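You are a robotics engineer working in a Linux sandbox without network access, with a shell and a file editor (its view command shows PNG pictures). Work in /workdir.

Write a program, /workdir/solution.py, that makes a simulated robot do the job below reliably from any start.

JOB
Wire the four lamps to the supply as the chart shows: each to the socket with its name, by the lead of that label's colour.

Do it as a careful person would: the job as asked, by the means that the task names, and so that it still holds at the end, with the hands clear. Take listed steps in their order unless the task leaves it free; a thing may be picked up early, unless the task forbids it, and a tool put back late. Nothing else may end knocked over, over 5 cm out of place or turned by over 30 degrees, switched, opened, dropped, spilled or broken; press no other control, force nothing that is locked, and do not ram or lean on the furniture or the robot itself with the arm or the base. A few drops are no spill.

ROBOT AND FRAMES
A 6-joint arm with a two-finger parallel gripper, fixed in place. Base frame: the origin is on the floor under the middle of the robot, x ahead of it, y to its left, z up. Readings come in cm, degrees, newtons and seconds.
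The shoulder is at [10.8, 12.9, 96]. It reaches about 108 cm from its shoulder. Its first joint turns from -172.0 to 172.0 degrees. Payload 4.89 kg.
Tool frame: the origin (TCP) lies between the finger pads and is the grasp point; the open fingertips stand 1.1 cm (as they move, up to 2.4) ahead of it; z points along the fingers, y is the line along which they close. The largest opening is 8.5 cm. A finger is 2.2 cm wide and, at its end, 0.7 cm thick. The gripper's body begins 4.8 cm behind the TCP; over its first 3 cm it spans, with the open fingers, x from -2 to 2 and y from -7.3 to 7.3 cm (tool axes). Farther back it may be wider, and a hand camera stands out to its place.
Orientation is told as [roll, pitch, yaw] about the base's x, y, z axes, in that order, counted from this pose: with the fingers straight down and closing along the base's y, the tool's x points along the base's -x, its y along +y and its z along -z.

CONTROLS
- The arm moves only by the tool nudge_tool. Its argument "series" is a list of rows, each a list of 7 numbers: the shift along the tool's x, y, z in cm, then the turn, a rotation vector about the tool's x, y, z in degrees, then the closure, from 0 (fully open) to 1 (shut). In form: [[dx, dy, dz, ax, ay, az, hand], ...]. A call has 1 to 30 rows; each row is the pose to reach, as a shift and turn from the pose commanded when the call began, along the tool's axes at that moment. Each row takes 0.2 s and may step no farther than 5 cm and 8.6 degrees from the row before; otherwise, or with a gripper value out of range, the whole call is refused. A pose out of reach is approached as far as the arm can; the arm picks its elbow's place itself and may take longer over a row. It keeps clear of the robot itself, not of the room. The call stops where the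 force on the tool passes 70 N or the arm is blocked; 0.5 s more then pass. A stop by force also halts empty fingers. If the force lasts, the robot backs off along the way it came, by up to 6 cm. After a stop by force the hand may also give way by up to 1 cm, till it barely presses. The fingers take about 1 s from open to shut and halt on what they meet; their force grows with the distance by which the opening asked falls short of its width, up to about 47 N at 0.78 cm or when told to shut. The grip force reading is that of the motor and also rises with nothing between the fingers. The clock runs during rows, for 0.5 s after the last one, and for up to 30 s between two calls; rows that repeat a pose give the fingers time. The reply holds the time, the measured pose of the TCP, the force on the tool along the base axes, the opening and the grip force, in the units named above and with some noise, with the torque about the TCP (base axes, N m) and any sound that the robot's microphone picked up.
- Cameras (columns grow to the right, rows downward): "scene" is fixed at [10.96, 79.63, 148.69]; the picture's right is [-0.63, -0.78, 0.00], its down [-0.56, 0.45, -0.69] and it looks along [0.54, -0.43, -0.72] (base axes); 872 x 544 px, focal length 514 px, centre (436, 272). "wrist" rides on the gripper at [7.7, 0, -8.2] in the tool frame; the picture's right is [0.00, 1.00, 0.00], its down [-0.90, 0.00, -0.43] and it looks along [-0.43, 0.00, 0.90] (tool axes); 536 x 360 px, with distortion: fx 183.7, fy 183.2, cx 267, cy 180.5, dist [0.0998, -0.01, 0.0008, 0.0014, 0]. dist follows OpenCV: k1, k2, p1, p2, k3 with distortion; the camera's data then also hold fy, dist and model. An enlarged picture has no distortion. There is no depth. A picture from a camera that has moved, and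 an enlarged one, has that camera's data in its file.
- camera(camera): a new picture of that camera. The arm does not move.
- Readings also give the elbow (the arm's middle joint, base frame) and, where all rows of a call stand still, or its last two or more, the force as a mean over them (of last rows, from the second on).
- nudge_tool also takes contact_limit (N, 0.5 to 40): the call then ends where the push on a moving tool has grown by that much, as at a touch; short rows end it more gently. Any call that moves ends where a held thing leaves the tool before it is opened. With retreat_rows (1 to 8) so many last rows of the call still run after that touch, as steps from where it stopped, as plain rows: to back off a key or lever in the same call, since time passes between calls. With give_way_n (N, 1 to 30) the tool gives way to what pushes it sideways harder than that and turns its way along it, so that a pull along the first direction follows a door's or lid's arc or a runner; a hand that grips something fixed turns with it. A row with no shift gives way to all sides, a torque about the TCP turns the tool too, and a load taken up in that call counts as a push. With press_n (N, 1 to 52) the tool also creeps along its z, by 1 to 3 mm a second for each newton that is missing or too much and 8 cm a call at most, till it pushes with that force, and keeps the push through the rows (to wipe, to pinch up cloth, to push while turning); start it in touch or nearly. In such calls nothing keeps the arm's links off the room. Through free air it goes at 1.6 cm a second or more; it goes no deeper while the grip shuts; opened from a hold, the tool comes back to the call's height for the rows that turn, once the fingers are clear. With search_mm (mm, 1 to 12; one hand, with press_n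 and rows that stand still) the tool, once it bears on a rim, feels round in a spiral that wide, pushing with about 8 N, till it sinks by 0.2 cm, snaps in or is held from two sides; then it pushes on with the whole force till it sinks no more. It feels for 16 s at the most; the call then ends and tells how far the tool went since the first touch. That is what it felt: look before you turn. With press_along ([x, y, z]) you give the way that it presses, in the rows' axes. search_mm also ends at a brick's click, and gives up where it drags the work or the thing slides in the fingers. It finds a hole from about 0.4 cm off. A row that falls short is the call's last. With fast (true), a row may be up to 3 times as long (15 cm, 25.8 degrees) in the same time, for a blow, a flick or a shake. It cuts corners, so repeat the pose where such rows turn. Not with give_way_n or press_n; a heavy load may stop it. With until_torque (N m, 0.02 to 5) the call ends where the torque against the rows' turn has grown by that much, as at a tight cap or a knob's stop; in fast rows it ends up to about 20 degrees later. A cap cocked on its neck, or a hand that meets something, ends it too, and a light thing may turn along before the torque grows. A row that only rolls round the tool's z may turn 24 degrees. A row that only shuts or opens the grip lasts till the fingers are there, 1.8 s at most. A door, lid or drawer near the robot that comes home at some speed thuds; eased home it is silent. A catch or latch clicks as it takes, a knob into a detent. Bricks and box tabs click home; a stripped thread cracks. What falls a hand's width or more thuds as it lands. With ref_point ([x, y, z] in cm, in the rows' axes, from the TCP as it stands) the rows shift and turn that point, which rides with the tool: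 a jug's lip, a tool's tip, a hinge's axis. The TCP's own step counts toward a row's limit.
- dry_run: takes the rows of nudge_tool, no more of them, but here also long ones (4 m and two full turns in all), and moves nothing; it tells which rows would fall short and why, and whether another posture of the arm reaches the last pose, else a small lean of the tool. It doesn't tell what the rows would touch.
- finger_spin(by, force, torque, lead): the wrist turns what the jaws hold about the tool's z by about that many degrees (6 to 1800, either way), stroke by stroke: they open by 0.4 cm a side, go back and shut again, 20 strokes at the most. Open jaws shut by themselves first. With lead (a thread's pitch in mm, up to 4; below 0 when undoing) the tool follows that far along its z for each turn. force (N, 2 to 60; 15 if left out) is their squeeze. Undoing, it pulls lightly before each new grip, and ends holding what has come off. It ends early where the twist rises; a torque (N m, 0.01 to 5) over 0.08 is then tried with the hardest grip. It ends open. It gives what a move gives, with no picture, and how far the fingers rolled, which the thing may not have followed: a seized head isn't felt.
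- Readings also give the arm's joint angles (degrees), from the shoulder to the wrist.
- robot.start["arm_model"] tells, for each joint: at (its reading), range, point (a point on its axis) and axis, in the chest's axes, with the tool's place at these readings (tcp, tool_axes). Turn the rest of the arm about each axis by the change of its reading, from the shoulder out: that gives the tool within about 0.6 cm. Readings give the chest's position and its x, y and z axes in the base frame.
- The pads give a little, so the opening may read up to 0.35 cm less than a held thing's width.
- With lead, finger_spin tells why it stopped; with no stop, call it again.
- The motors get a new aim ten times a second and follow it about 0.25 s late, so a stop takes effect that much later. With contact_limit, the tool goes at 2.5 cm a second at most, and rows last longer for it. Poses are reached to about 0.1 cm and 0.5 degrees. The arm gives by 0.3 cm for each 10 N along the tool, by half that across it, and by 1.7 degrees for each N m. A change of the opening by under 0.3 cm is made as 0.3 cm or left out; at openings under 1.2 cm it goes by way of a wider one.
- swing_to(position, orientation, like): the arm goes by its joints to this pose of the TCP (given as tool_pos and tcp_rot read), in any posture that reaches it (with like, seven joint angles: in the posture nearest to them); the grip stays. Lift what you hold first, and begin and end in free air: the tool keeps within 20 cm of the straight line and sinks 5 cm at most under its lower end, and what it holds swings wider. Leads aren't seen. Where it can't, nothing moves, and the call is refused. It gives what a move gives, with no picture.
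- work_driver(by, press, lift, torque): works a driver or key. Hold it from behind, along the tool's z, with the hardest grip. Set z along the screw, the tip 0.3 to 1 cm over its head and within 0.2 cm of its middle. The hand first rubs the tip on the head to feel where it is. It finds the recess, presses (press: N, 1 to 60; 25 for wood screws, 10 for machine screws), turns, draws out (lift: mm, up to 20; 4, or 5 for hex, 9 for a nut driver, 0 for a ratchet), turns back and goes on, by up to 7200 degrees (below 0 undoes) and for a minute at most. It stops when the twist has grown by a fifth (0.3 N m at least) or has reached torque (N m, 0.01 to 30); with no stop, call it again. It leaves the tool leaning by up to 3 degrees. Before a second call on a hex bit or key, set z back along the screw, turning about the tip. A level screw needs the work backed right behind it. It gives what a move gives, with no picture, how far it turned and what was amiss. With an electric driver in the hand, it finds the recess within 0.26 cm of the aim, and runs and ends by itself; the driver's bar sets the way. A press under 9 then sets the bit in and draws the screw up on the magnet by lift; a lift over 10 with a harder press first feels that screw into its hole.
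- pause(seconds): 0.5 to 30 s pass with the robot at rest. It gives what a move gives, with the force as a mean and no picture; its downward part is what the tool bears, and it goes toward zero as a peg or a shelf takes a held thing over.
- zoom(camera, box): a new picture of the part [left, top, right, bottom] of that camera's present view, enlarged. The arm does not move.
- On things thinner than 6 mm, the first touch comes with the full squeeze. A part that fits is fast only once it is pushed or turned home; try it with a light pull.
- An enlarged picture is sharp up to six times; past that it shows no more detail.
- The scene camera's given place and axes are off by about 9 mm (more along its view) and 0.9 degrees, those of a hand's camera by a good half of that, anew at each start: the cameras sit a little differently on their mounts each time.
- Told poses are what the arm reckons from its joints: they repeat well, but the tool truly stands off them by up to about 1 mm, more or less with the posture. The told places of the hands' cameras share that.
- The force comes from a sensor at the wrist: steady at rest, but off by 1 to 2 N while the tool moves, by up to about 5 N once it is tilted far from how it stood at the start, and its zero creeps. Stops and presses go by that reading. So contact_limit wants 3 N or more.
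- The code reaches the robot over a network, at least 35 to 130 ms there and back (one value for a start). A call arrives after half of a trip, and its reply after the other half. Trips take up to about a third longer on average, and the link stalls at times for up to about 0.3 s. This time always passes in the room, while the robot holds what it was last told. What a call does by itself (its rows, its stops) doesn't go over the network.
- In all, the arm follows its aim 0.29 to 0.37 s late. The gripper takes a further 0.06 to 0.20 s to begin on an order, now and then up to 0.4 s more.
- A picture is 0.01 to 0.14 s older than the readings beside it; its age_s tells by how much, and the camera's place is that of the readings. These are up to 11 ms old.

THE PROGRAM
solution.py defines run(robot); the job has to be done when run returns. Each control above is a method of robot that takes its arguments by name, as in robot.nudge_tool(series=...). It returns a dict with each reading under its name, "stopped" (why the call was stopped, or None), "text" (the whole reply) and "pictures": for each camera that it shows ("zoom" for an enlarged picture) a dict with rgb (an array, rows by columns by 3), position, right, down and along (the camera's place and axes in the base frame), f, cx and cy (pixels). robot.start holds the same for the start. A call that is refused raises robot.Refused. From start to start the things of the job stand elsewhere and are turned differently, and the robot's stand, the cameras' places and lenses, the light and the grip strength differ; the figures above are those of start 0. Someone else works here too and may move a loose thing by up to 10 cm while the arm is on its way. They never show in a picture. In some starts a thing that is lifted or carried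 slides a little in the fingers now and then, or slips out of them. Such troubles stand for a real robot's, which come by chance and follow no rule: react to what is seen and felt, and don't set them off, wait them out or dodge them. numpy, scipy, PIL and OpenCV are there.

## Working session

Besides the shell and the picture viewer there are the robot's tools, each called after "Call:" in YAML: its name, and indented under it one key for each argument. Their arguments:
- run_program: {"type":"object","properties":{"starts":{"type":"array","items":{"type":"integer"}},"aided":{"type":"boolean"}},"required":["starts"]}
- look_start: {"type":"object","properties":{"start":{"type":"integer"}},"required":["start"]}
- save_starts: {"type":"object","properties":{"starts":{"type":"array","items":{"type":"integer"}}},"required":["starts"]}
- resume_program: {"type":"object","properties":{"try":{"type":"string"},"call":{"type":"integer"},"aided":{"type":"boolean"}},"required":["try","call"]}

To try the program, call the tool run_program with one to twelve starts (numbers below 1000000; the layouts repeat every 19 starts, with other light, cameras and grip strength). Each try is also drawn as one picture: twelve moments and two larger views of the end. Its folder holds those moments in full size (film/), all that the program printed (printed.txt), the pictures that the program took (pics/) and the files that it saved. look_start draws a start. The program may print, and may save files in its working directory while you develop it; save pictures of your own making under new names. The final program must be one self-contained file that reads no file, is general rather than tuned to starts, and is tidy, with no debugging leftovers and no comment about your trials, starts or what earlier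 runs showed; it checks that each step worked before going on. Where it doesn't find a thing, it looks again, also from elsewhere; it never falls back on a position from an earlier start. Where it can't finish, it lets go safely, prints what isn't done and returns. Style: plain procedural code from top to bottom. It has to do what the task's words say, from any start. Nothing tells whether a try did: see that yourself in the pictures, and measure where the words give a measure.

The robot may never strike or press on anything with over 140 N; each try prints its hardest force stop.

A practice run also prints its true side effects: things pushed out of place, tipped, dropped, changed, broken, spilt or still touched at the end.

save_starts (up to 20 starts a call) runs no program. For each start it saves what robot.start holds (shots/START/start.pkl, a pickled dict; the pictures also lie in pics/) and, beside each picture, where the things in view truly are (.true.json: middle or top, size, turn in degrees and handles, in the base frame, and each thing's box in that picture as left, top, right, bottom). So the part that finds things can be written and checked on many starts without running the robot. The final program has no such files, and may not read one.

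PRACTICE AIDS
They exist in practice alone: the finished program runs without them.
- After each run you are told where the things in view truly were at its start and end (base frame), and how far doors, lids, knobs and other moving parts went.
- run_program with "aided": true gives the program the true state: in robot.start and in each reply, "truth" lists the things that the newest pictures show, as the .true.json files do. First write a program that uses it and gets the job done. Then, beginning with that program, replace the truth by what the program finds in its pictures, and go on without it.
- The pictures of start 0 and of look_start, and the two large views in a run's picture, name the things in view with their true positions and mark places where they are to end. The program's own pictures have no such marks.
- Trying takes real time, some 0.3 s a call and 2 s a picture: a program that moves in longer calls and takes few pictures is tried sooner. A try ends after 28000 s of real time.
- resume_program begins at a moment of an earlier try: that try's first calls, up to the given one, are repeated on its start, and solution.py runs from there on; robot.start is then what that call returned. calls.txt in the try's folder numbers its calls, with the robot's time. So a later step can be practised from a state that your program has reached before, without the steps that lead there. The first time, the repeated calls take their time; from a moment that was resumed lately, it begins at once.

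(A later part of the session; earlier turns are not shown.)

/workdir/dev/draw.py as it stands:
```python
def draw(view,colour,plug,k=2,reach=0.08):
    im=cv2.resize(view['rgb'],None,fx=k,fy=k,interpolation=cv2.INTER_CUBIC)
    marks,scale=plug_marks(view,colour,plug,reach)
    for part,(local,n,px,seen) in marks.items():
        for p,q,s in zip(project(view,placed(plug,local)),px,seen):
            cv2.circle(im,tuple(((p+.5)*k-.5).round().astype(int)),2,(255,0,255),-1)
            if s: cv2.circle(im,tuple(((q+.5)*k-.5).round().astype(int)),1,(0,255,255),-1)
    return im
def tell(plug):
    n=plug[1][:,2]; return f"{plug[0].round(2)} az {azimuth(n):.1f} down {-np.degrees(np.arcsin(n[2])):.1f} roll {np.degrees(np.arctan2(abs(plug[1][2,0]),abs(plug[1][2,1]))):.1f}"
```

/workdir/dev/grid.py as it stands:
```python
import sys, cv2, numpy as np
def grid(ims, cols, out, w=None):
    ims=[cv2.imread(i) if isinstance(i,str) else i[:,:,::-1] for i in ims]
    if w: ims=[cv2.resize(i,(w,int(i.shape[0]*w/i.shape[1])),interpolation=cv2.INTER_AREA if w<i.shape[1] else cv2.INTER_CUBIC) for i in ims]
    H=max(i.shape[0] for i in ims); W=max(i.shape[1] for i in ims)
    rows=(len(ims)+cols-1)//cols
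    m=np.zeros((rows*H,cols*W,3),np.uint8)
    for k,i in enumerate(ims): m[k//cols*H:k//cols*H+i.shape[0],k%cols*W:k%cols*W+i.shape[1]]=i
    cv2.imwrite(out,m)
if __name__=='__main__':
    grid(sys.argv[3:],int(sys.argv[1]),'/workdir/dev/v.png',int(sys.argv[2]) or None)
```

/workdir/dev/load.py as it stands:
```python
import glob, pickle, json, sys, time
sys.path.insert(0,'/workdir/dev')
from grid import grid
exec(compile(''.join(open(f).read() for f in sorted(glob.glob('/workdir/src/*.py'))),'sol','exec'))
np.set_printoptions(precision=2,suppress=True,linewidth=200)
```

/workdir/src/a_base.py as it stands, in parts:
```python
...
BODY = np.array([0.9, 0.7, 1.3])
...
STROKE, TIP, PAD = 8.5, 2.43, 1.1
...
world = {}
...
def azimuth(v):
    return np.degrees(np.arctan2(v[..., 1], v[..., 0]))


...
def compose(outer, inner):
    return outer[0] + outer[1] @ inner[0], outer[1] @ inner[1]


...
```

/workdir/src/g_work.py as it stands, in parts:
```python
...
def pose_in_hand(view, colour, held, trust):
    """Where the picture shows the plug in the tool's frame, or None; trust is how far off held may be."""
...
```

```bash
cd /workdir && cut -c1-200 runs/012_start1/printed.txt | grep -v "    fit" | head -150
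```

```text
[  23   22.6] calibrate -> 0.21 [ 0.04 -0.24 -0.09 -0.43 -0.32 -0.4 ] [(array([57.5 , 50.42, 77.47]), np.float64(-44.86)), (array([48.41, 41.27, 78.28]), np.float64(-44.84))] (2.5s)
[  23   22.6] connect ======= supply red
[  26   28.2] survey -> [[-27.8, 3.5], [-23.0, 3.2]] 
[  32   35.0] plug_in -> [-22.93   3.15   0.64] head -4 down 0 roll 1 | err [0.06 0.12 0.03] tilt 90 (1.4s)
[  32   35.0] choose_grasp -> fit False cost 0.0 w 1.8 open 3.4 held [0.15 0.   2.03] a 10.0 yaw -0.0 gap 0.30 
[  37   43.5] take -> True width 1.81 
[  38   44.9] resting_place -> [-23.    -7.     0.71] head 0 down -0 roll 0 
[  48   58.8] plug_in -> [-23.02  -6.93   0.59] head -0 down 0 roll 1 | err [ 0.07  0.15 -0.03] tilt 90 (1.5s)
[  48   58.8] choose_grasp -> fit True cost 0.0 w 1.8 open 3.4 held [-0.55  0.    2.23] a 60.0 yaw 0.0 gap 0.30 
[  53   67.6] take -> True width 1.81 
[  55   69.0] pose_in_hand -> [-0.58  0.02  2.33] a 61.3 yaw 0.7 gap 0.41 (1.1s)
[  59   79.1] line_up -> err [-0.07  0.02  0.01] 0.5 
[  60   79.1] pose_in_hand -> [-0.58  0.03  2.33] a 60.9 yaw 1.1 gap 0.40 (1.1s)
[  60   79.1] socket_shift -> [-0.    0.05  0.01] 
[  63   84.4] line_up -> err [ 0.01  0.04 -0.01] 0.6 
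[  64   85.5]       step [0. 0. 0.] at [-8.97 -1.55  8.6 ] F [-1.92 -0.34  1.69] 1.81
[  65   86.8]       step [ 0.    0.   -0.59] at [-8.99 -1.57  8.14] F [-1.78 -0.47  3.5 ] 1.81
[  66   88.1]       step [ 0.  -0.  -0.3] at [-8.98 -1.59  8.13] F [-1.89 -1.6  10.47] 1.81
[  67   89.2]       step [-0.02 -0.04  0.39] at [-8.98 -1.59  8.14] F [-1.77 -0.49  2.1 ] 1.81
[  67   89.2] press -> False 0.88 
[  68   90.2]       step [0.   0.   0.62] at [-8.97 -1.58  8.76] F [-2.05 -0.06  1.4 ] 1.81
[  69   91.5] line_up -> err [0.   0.01 0.03] 0.6 
[  70   92.6]       step [0. 0. 0.] at [-9.01 -1.48  8.55] F [-2.09 -0.14  1.31] 1.81
[  71   93.9]       step [ 0.    0.   -0.53] at [-8.99 -1.39  8.1 ] F [-2.23  1.48  2.41] 1.81
[  72   95.2]       step [-0.    0.02 -0.3 ] at [-8.98 -1.41  8.09] F [-3.3   1.59  7.53] 1.81
[  73   96.5]       step [-0.01  0.02 -0.3 ] at [-9.04 -1.39  7.82] F [-4.14  1.72  8.89] 1.81
[  74   97.8]       step [-0.02  0.02 -0.3 ] at [-9.04 -1.41  7.7 ] F [-3.47  1.18 11.75] 1.81
[  75   99.2]       step [-0.02  0.02 -0.3 ] at [-9.05 -1.41  7.6 ] F [-2.37 -2.38 17.05] 1.81
[  76   99.2]   ! nudge_tool None snap F [-2.0, 1.8, 17.8] w 1.81
[  76  100.5]       step [-0.   -0.03 -0.45] at [-9.04 -1.44  7.13] F [-2.78 -0.42 19.71] 1.81
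[  77  101.6]       step [ 0.03 -0.01  0.73] at [-9.02 -1.41  7.14] F [-2.54  3.54  2.  ] 1.81
[  77  101.6] press -> True -0.11 
[  79  105.0] connect -> ======= supply red True (7.6s)
[  79  105.0] connect ======= lamp red
[  82  107.4] survey -> [[-29.7, -0.1]] 
[  88  114.6] plug_in -> [-29.59  -0.02   0.69] head -57 down 0 roll 3 | err [-0.02  0.12  0.07] tilt 90 (1.3s)
[  88  114.6] choose_grasp -> fit True cost 0.1 w 1.8 open 3.4 held [-0.59 -0.    2.25] a 60.0 yaw 0.0 gap 0.30 
[  93  124.8] take -> True width 1.81 
[  95  126.1] pose_in_hand -> [-0.94  0.02  2.49] a 45.5 yaw 0.5 gap -0.09 
[  99  136.7] line_up -> err [-0.02 -0.07  0.02] 0.5 
[ 100  136.7] pose_in_hand -> [-0.97 -0.01  2.85] a 52.1 yaw 0.1 gap 0.37 
[ 100  136.7] socket_shift -> [ 0.05  0.07 -0.  ] 
[ 103  141.6] line_up -> err [0.04 0.02 0.08] 0.6 
[ 104  142.7]       step [0. 0. 0.] at [ 4.09 10.09  7.78] F [-3.04 -0.4   1.24] 1.81
[ 105  144.0]       step [ 0.    0.   -0.67] at [ 4.06 10.09  7.1 ] F [-3.33 -0.79  3.31] 1.81
[ 106  145.3]       step [-0.  -0.  -0.3] at [ 4.05 10.06  7.09] F [-3.64 -1.31  7.94] 1.81
[ 107  146.7]       step [-0.01 -0.01 -0.3 ] at [ 4.04 10.04  7.08] F [-4.03 -2.13 13.75] 1.81
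[ 108  147.8]       step [-0.04 -0.03  0.54] at [ 4.01 10.03  7.12] F [-2.76 -0.2   4.6 ] 1.81
[ 108  147.8] press -> False 0.76 
[ 109  148.7]       step [0.   0.   0.74] at [ 4.03 10.03  7.72] F [-2.83 -0.7   1.  ] 1.81
[ 110  150.0] line_up -> err [-0.02 -0.01 -0.01] 0.6 
[ 111  151.1]       step [0. 0. 0.] at [ 3.99 10.13  7.7 ] F [-2.58 -0.88  1.21] 1.81
[ 112  152.4]       step [ 0.   0.  -0.6] at [ 3.96 10.1   7.17] F [-2.55 -0.51  1.55] 1.81
[ 113  153.8]       step [ 0.   0.  -0.3] at [ 3.99 10.12  7.12] F [-2.8  -1.39  6.13] 1.81
[ 114  155.1]       step [-0.   -0.01 -0.3 ] at [ 3.99 10.1   7.11] F [-3.01 -2.51 12.79] 1.81
[ 115  156.2]       step [ 0.   -0.03  0.58] at [ 3.99 10.12  7.12] F [-2.76 -0.35  2.2 ] 1.81
[ 115  156.2] press -> False 0.79 
[ 116  157.1]       step [0.   0.   0.71] at [ 3.95 10.09  7.83] F [-2.97 -0.56  1.2 ] 1.81
[ 119  161.1] line_up -> err [ 0.01 -0.05 -0.  ] 0.5 
[ 120  162.2]       step [0. 0. 0.] at [4.06 9.9  7.7 ] F [-2.67 -0.52  1.29] 1.81
[ 121  163.5]       step [ 0.   0.  -0.6] at [4.03 9.92 7.12] F [-2.8  -0.52  2.1 ] 1.81
[ 122  164.8]       step [-0.   0.  -0.3] at [4.04 9.91 7.11] F [-3.32 -1.5   7.07] 1.81
[ 123  166.1]       step [-0.01 -0.01 -0.3 ] at [4.04 9.9  7.1 ] F [-3.63 -2.17 13.27] 1.81
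[ 124  167.2]       step [-0.01  0.    0.57] at [4.03 9.96 7.11] F [-1.84 -1.55  4.2 ] 1.81
[ 124  167.2] press -> False 0.78 
[ 125  168.2]       step [0.   0.   0.72] at [4.03 9.94 7.74] F [-2.62 -0.91  1.4 ] 1.81
[ 128  172.1] line_up -> err [0.01 0.01 0.07] 0.5 
[ 129  172.1] pose_in_hand -> None 
[ 129  172.1] socket_shift -> [ 0.07  0.08 -0.  ] 
[ 132  177.2] line_up -> err [ 0.02  0.02 -0.01] 0.5 
[ 133  178.3]       step [0. 0. 0.] at [ 4.09 10.08  7.68] F [-2.62 -0.64  1.46] 1.81
[ 134  179.6]       step [ 0.    0.   -0.58] at [ 4.07 10.04  7.14] F [-2.71 -0.68  1.51] 1.81
[ 135  180.9]       step [-0.  -0.  -0.3] at [ 4.09 10.03  7.1 ] F [-3.17 -1.86  6.32] 1.81
[ 136  182.2]       step [-0.01 -0.01 -0.3 ] at [ 4.09 10.01  7.09] F [-3.53 -2.85 12.64] 1.81
[ 137  183.4]       step [ 0.   -0.05  0.56] at [4.12 9.95 7.11] F [-2.62 -0.35  2.3 ] 1.81
[ 137  183.4] press -> False 0.77 
[ 138  184.3]       step [0.   0.   0.73] at [4.11 9.96 7.82] F [-2.76 -0.77  1.2 ] 1.81
[ 141  188.2] line_up -> err [-0.05  0.01 -0.01] 0.6 
[ 142  189.3]       step [0. 0. 0.] at [ 4.   10.27  7.69] F [-2.97 -0.77  1.51] 1.81
[ 143  190.7]       step [ 0.    0.   -0.59] at [ 3.97 10.27  7.09] F [-2.85 -0.17  2.72] 1.81
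[ 144  192.0]       step [ 0.    0.01 -0.3 ] at [ 3.98 10.25  7.09] F [-3.07 -1.29  7.61] 1.81
[ 145  193.3]       step [-0.   -0.01 -0.3 ] at [ 3.98 10.23  7.08] F [-3.41 -2.23 13.06] 1.81
[ 146  194.4]       step [-0.02 -0.04  0.55] at [ 3.98 10.26  7.09] F [-2.76  0.36  4.4 ] 1.81
[ 146  194.4] press -> False 0.76 
[ 147  195.3]       step [0.   0.   0.74] at [ 4.01 10.15  7.79] F [-2.62 -0.63  1.2 ] 1.81
[ 150  199.3] line_up -> err [ 0.04  0.02 -0.02] 0.6 
[ 151  200.4]       step [0. 0. 0.] at [4.09 9.88 7.68] F [-2.51 -0.71  1.65] 1.81
[ 152  201.7]       step [ 0.    0.   -0.58] at [4.1  9.87 7.15] F [-2.66 -0.74  1.6 ] 1.81
[ 153  203.0]       step [-0.  -0.  -0.3] at [4.11 9.87 7.07] F [-2.76 -1.56  6.13] 1.81
[ 154  204.3]       step [-0.   -0.01 -0.3 ] at [4.12 9.85 7.05] F [-3.17 -2.32 13.26] 1.81
[ 155  205.6]       step [-0.01 -0.02 -0.3 ] at [4.13 9.84 7.05] F [-3.55 -2.6  17.51] 1.81
[ 156  206.9]       step [-0.01 -0.02 -0.45] at [4.11 9.81 7.03] F [-2.22 -3.27 26.51] 1.81
[ 157  208.1]       step [ 0.05 -0.01  1.25] at [4.13 9.87 7.07] F [-2.69 -0.13  4.3 ] 1.81
[ 157  208.1] press -> False 0.75 
[ 158  209.0]       step [0.   0.   0.75] at [4.1  9.84 7.79] F [-2.48 -0.63  1.4 ] 1.81
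[ 161  212.9] line_up -> err [-0.04 -0.02  0.05] 0.6 
[ 162  212.9] pose_in_hand -> None (1.1s)
[ 162  212.9] socket_shift -> [0.05 0.06 0.  ] 
[ 165  218.2] line_up -> err [-0.01 -0.02  0.08] 0.6 
[ 166  219.3]       step [0. 0. 0.] at [ 4.01 10.01  7.78] F [-2.46 -0.64  1.53] 1.81
[ 167  220.6]       step [ 0.    0.   -0.68] at [ 4.02 10.    7.07] F [-2.64 -0.81  2.77] 1.81
[ 168  221.9]       step [-0.  -0.  -0.3] at [ 4.03 10.    7.06] F [-2.78 -1.67  7.62] 1.81
[ 169  223.3]       step [-0.   -0.01 -0.3 ] at [4.03 9.98 7.05] F [-3.1  -2.21 13.57] 1.81
[ 170  224.6]       step [-0.01 -0.02 -0.3 ] at [4.04 9.97 7.04] F [-3.63 -2.96 19.53] 1.81
[ 171  225.9]       step [-0.01 -0.03 -0.45] at [4.03 9.94 7.03] F [-2.27 -3.37 26.65] 1.81
[ 172  227.0]       step [ 0.04 -0.01  1.25] at [ 4.03 10.01  7.06] F [-2.68  1.    4.3 ] 1.81
[ 172  227.0] press -> False 0.74 
[ 173  227.9]       step [0.   0.   0.76] at [ 4.03 10.    7.72] F [-2.48 -0.91  1.8 ] 1.81
[ 176  231.9] line_up -> err [0.06 0.07 0.  ] 0.6 
[ 177  233.0]       step [0. 0. 0.] at [ 4.16 10.14  7.69] F [-2.6  -0.78  1.32] 1.81
[ 178  234.3]       step [ 0.   0.  -0.6] at [ 4.16 10.14  7.12] F [-2.8  -0.74  1.55] 1.81
[ 179  235.6]       step [-0.   0.  -0.3] at [ 4.16 10.11  7.06] F [-2.93 -1.55  6.01] 1.81
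[ 180  236.9]       step [-0.   -0.01 -0.3 ] at [ 4.16 10.09  7.05] F [-3.29 -2.47 12.3 ] 1.81
[ 181  238.2]       step [-0.01 -0.02 -0.3 ] at [ 4.16 10.07  7.04] F [-3.85 -3.14 16.76] 1.81
[ 182  239.6]       step [-0.01 -0.03 -0.45] at [ 4.16 10.04  7.03] F [-2.97 -0.99 25.32] 1.81
[ 183  240.7]       step [ 0.03 -0.04  1.26] at [ 4.18 10.    7.08] F [-2.62 -0.77  2.5 ] 1.81
[ 183  240.7] press -> False 0.76 
[ 184  241.6]       step [0.   0.   0.74] at [4.16 9.99 7.77] F [-2.69 -0.7   1.2 ] 1.81
[ 187  245.6] line_up -> err [ 0.02 -0.05  0.09] 0.6 
[ 188  246.7]       step [0. 0. 0.] at [3.98 9.95 7.79] F [-2.44 -0.5   1.57] 1.81
[ 189  248.0]       step [ 0.    0.   -0.68] at [3.96 9.92 7.09] F [-2.63 -0.89  2.95] 1.81
[ 190  249.3]       step [-0.  -0.  -0.3] at [3.96 9.9  7.08] F [-2.89 -1.65  7.84] 1.81
[ 191  250.6]       step [-0.01 -0.01 -0.3 ] at [3.97 9.9  7.07] F [-3.29 -2.3  13.81] 1.81
[ 192  251.9]       step [-0.01 -0.02 -0.3 ] at [3.96 9.87 7.06] F [-1.63 -1.96 19.73] 1.81
[ 193  253.2]       step [ 0.01 -0.02 -0.45] at [3.99 9.83 7.02] F [-3.32 -3.5  28.05] 1.81
[ 194  254.4]       step [ 0.01 -0.06  1.23] at [3.96 9.78 7.07] F [-1.7   0.15  4.5 ] 1.81
[ 194  254.4] press -> False 0.73 
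[ 195  255.3]       step [0.   0.   0.77] at [3.95 9.79 7.7 ] F [-2.55 -0.7   1.5 ] 1.81
[ 196  257.0] resting_place -> [15.  -9.   0.7] head 120 down -0 roll 0 
[ 206  277.4] plug_in -> [10.56 -8.    0.96] head 60 down -2 roll 89 | err [0.06 0.09 0.14] tilt 90 (1.1s)
[ 206  277.4] choose_grasp -> fit False cost 3.5 w 1.4 open 3.0 held [-0.16 -0.    2.09] a -25.0 yaw 0.0 gap 0.30 
[ 211  286.9] take -> True width 1.41 
[ 212  288.2] resting_place -> [15.   -9.    0.94] head 120 down 0 roll 90 
[ 214  291.2]   ! nudge_tool stopped in row 2: the held thing left the tool; the commanded pose is now the measured one None F [2.6, 1.0, -1.2] w 0.0
[ 222  304.5] plug_in -> [12.4  -9.28  0.73] head 100 down -2 roll 7 | err [0.06 0.09 0.11] tilt 90 (1.3s)
[ 222  304.5] choose_grasp -> fit True cost 1.4 w 1.8 open 3.4 held [-0.46  0.    2.48] a 48.0 yaw -0.0 gap 0.30 
[ 227  315.1] take -> True width 1.85 
[ 229  316.5] pose_in_hand -> [-0.67  0.07  2.66] a 43.4 yaw 0.2 gap 0.17 (1.2s)
[ 233  327.5] line_up -> err [-0.02 -0.02  0.  ] 0.4 
[ 234  327.5] pose_in_hand -> [-0.66  0.    2.66] a 43.4 yaw 0.4 gap 0.18 (1.2s)
[ 234  327.5] socket_shift -> [0.06 0.05 0.02] 
[ 235  330.2] line_up -> err [-0.   -0.02 -0.07] 0.6 
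[ 236  331.3]       step [0. 0. 0.] at [ 4.02 10.15  7.36] F [-3.47 -0.84  1.61] 1.81
[ 237  332.6]       step [ 0.    0.   -0.54] at [ 4.07 10.15  6.99] F [-3.35 -1.1   4.83] 1.81
[ 238  333.9]       step [ 0.  -0.  -0.3] at [ 4.06 10.15  6.78] F [-3.92 -1.3   7.42] 1.81
[ 239  335.2]       step [-0.01 -0.01 -0.3 ] at [ 4.06 10.13  6.65] F [-4.08 -1.59  9.73] 1.81
[ 240  336.5]       step [-0.01 -0.01 -0.3 ] at [ 4.06 10.11  6.52] F [-3.95 -2.49 13.37] 1.81
[ 241  337.9]       step [-0.01 -0.02 -0.3 ] at [ 4.06 10.11  6.29] F [-4.06 -2.17 15.65] 1.81
[ 242  337.9]   ! nudge_tool None snap F [-4.2, 1.2, 16.0] w 1.81
[ 242  339.2]       step [-0.01 -0.02 -0.3 ] at [ 4.02 10.11  5.99] F [-3.3  -1.79 15.58] 1.81
```

View /workdir/runs/012_start1/film.png

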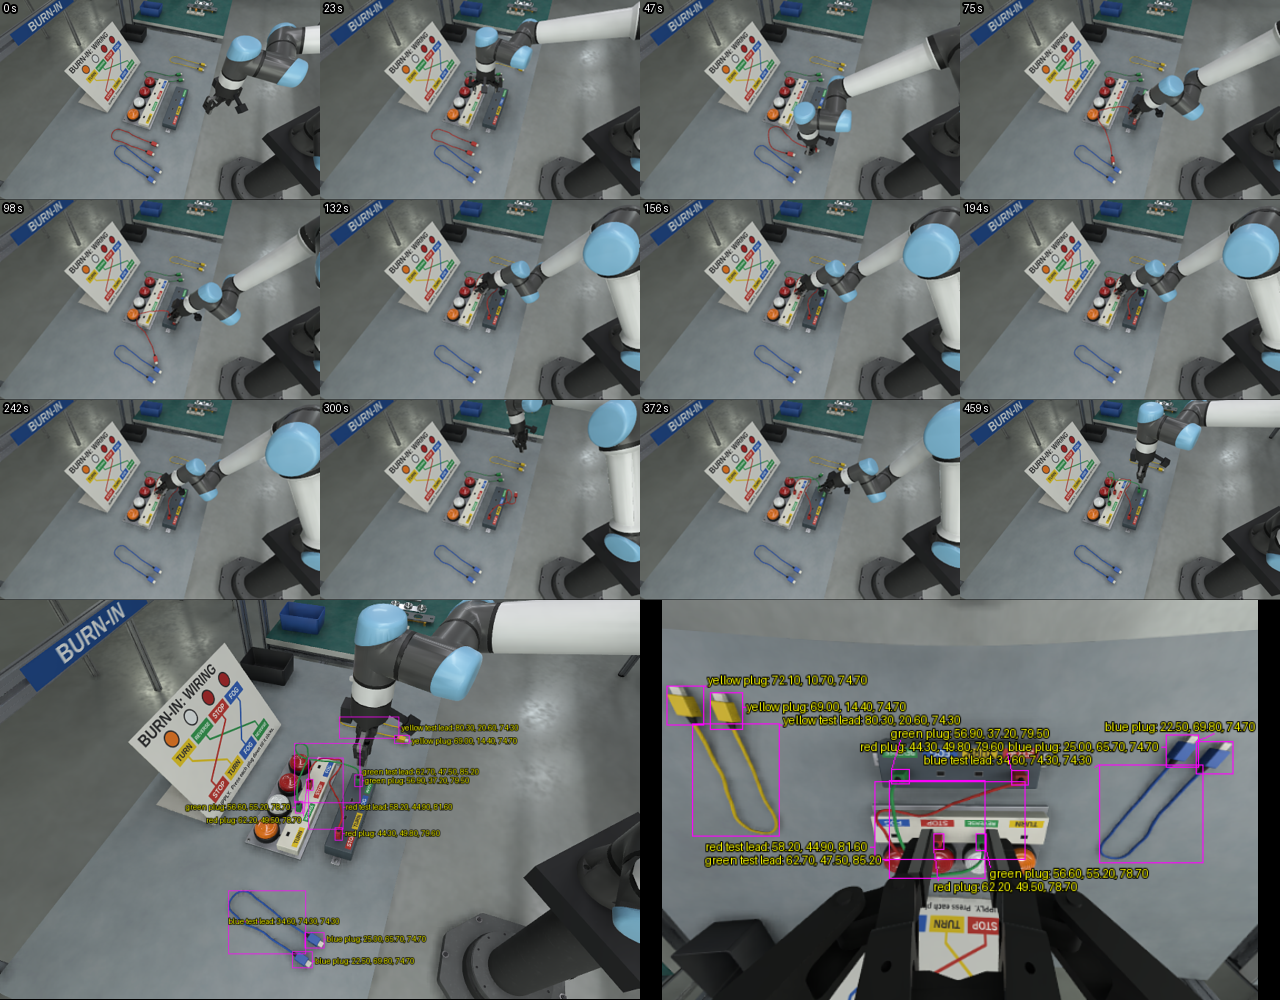

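```bash
cd /workdir && cat >> dev/draw.py <<'EOF'
def revive(run,a):
    if isinstance(a,dict) and 'id' in a and 'axes' in a:
        f=glob.glob(f"{run}/pics/{a['id']:03d}_zoom.png")[0]
        return {**a,'rgb':cv2.imread(f)[:,:,::-1].copy(),'maps':{}}
    if isinstance(a,(list,tuple)): return type(a)(revive(run,b) for b in a)
    return a
def case(f):
    a,st=pickle.load(open(f,'rb')); world.clear(); world.update(st)
    return revive(f.rsplit('/',1)[0],a)
def _uv(p): return ((p - world['origin']) @ world['board']).round(2)
def _plug(p):
    n = p[1][:, 2] @ world['board']
    return f"{_uv(p[0])} head {(azimuth(n) + 270) % 360 - 180:.0f} down {-np.degrees(np.arcsin(n[2])):.0f} roll {np.degrees(np.arctan2(abs(p[1][2, 0]), abs(p[1][2, 1]))):.0f}"
def _held(h):
    n = h[1][:, 2]; a = np.degrees(np.arctan2(n[2], n[0]))
    gap = BODY[2] - max((np.array([s * PAD, 0, TIP]) - h[0]) @ n for s in (1, -1))
    return f"{h[0].round(3)} a {a:.1f} yaw {np.degrees(np.arcsin(n[1])):.1f} gap {gap:.2f}"
def label(im,t): cv2.putText(im,str(t),(6,30),0,1,(255,255,0),2); return im
EOF
cat > dev/t.py <<'EOF'
exec(open('/workdir/dev/load.py').read()); exec(open('dev/draw.py').read())
ims=[]
for f in sorted(glob.glob('runs/012_start1/d*_pose_in_hand.pkl'))[:9]:
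    view,c,held,trust=case(f)
    h=pose_in_hand(view,c,held,trust); print(f,_held(held),'->',h and _held(h))
    view['rgb']=(255*(view['rgb']/255.)**0.7).astype(np.uint8)
    ims.append(label(draw(view,c,compose(view['tool'],h or held)),view['id']))
grid(ims,3,'dev/v.png',640)
EOF
python3 dev/t.py; grep "  fit" runs/012_start1/printed.txt | head -24 | cut -c1-150
```

```text
runs/012_start1/d0055_pose_in_hand.pkl [-0.55  0.    2.23] a 60.0 yaw 0.0 gap 0.30 -> None
runs/012_start1/d0060_pose_in_hand.pkl [-0.58  0.02  2.33] a 61.3 yaw 0.7 gap 0.41 -> None
[  34   39.0]     fit 34 moved [-0.01  0.02  0.04] 0.2deg [1. 1. 1.]  | err [0.05 0.14 0.07] tilt 90
[  36   41.7]     fit 36 moved [ 0.03 -0.03 -0.01] 0.1deg [1.   1.   0.67]  | err [0.08 0.11 0.06] tilt 90
[  50   63.0]     fit 50 moved [ 0.02 -0.09  0.06] 0.4deg [1.  1.  0.9]  | err [0.09 0.06 0.04] tilt 90
[  52   65.8]     fit 52 moved [-0.   -0.01 -0.  ] 0.5deg [1.  1.  0.8]  | err [0.09 0.05 0.03] tilt 90
[  55   69.0]     fit 55 moved [-0.02 -0.07 -0.09] 1.6deg [0.42 0.25 1.  ]  | err [ 0.05  0.03 -0.1 ] tilt 90
[  55   69.0]     fit 55 moved [-0.08  0.26  0.32] 10.9deg [0.59 0.5  0.1 ]  | err [-0.01  0.86  0.31] tilt 90
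[  55   69.0]     fit 55 moved [-0.04  0.19 -0.19] 4.1deg [0.52 0.2  0.6 ]  | err [ 0.04 -0.21 -0.2 ] tilt 90
[  55   69.0]     fit 55 moved [-0.08 -0.06  0.24] 6.4deg [0.54 0.67 0.12]  | err [-0.    0.54  0.23] tilt 90
[  55   69.0]     fit 55 moved [-0.06  0.13 -0.07] 2.9deg [0.57 0.33 0.25]  | err [ 0.01 -0.28 -0.09] tilt 90
[  55   69.0]     fit 55 moved [-0.07  0.03  0.17] 10.2deg [0.52 0.2  0.1 ]  | err [0.   0.62 0.16] tilt 90
[  55   69.0]     fit 55 moved [-0.05  0.14 -0.04] 2.6deg [0.46 0.   0.6 ]  | err [ 0.02 -0.26 -0.06] tilt 90
[  60   79.1]     fit 60 moved [-0. -0. -0.] 0.8deg [0.46 1.   0.8 ]  | err [ 0.03  0.32 -0.04] tilt 2
[  60   79.1]     fit 60 moved [ 0.    0.59 -0.41] 17.9deg [0.15 0.67 0.75]  | err [0.04 0.92 0.06] tilt 2
[  60   79.1]     fit 60 moved [-0.03 -0.15  0.03] 2.1deg [0.31 0.75 0.2 ]  | err [ 0.01  0.17 -0.51] tilt 2
[  60   79.1]     fit 60 moved [-0.01  0.76 -0.42] 0.6deg [0.19 0.67 1.  ]  | err [0.03 1.08 0.05] tilt 2
[  60   79.1]     fit 60 moved [-0.02 -0.15  0.16] 5.5deg [0.29 1.   0.2 ]  | err [ 0.02  0.17 -0.37] tilt 2
[  60   79.1]     fit 60 moved [ 0.02 -0.11 -0.38] 8.4deg [0.19 0.9  1.  ]  | err [0.05 0.21 0.09] tilt 2
[  60   79.1]     fit 60 moved [-0.02 -0.06  0.1 ] 5.0deg [0.28 0.8  0.3 ]  | err [ 0.01  0.27 -0.43] tilt 2
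[  90  120.0]     fit 90 moved [ 0.01 -0.05  0.01] 1.0deg [1. 1. 1.]  | err [-0.01  0.07  0.08] tilt 90
[  92  122.9]     fit 92 moved [ 0.02 -0.02 -0.04] 0.6deg [0.96 1.   0.8 ]  | err [0.01 0.05 0.04] tilt 90
[  95  126.1]     fit 95 moved [-0.01  0.01 -0.05] 0.7deg [0.35 1.   1.  ]  | err [-0.05  0.09  0.  ] tilt 90
[  95  126.1]     fit 95 moved [0.12 0.2  0.35] 15.7deg [0.54 0.67 0.4 ]  | err [0.5  0.55 0.4 ] tilt 90
[  95  126.1]     fit 95 moved [0.39 0.28 0.5 ] 1.2deg [0.23 0.5  1.  ]  | err [-0.07  0.09  0.55] tilt 90
[  95  126.1]     fit 95 moved [0.27 0.23 1.24] 11.3deg [0.52 0.8  0.25]  | err [0.65 0.58 1.3 ] tilt 90Traceback (most recent call last):
  File "/workdir/dev/t.py", line 4, in <module>
    view,c,held,trust=case(f)
                      ~~~~^^^
  File "<string>", line 19, in case
  File "<string>", line 15, in revive
  File "<string>", line 15, in <genexpr>
  File "<string>", line 13, in revive
IndexError: list index out of range
```

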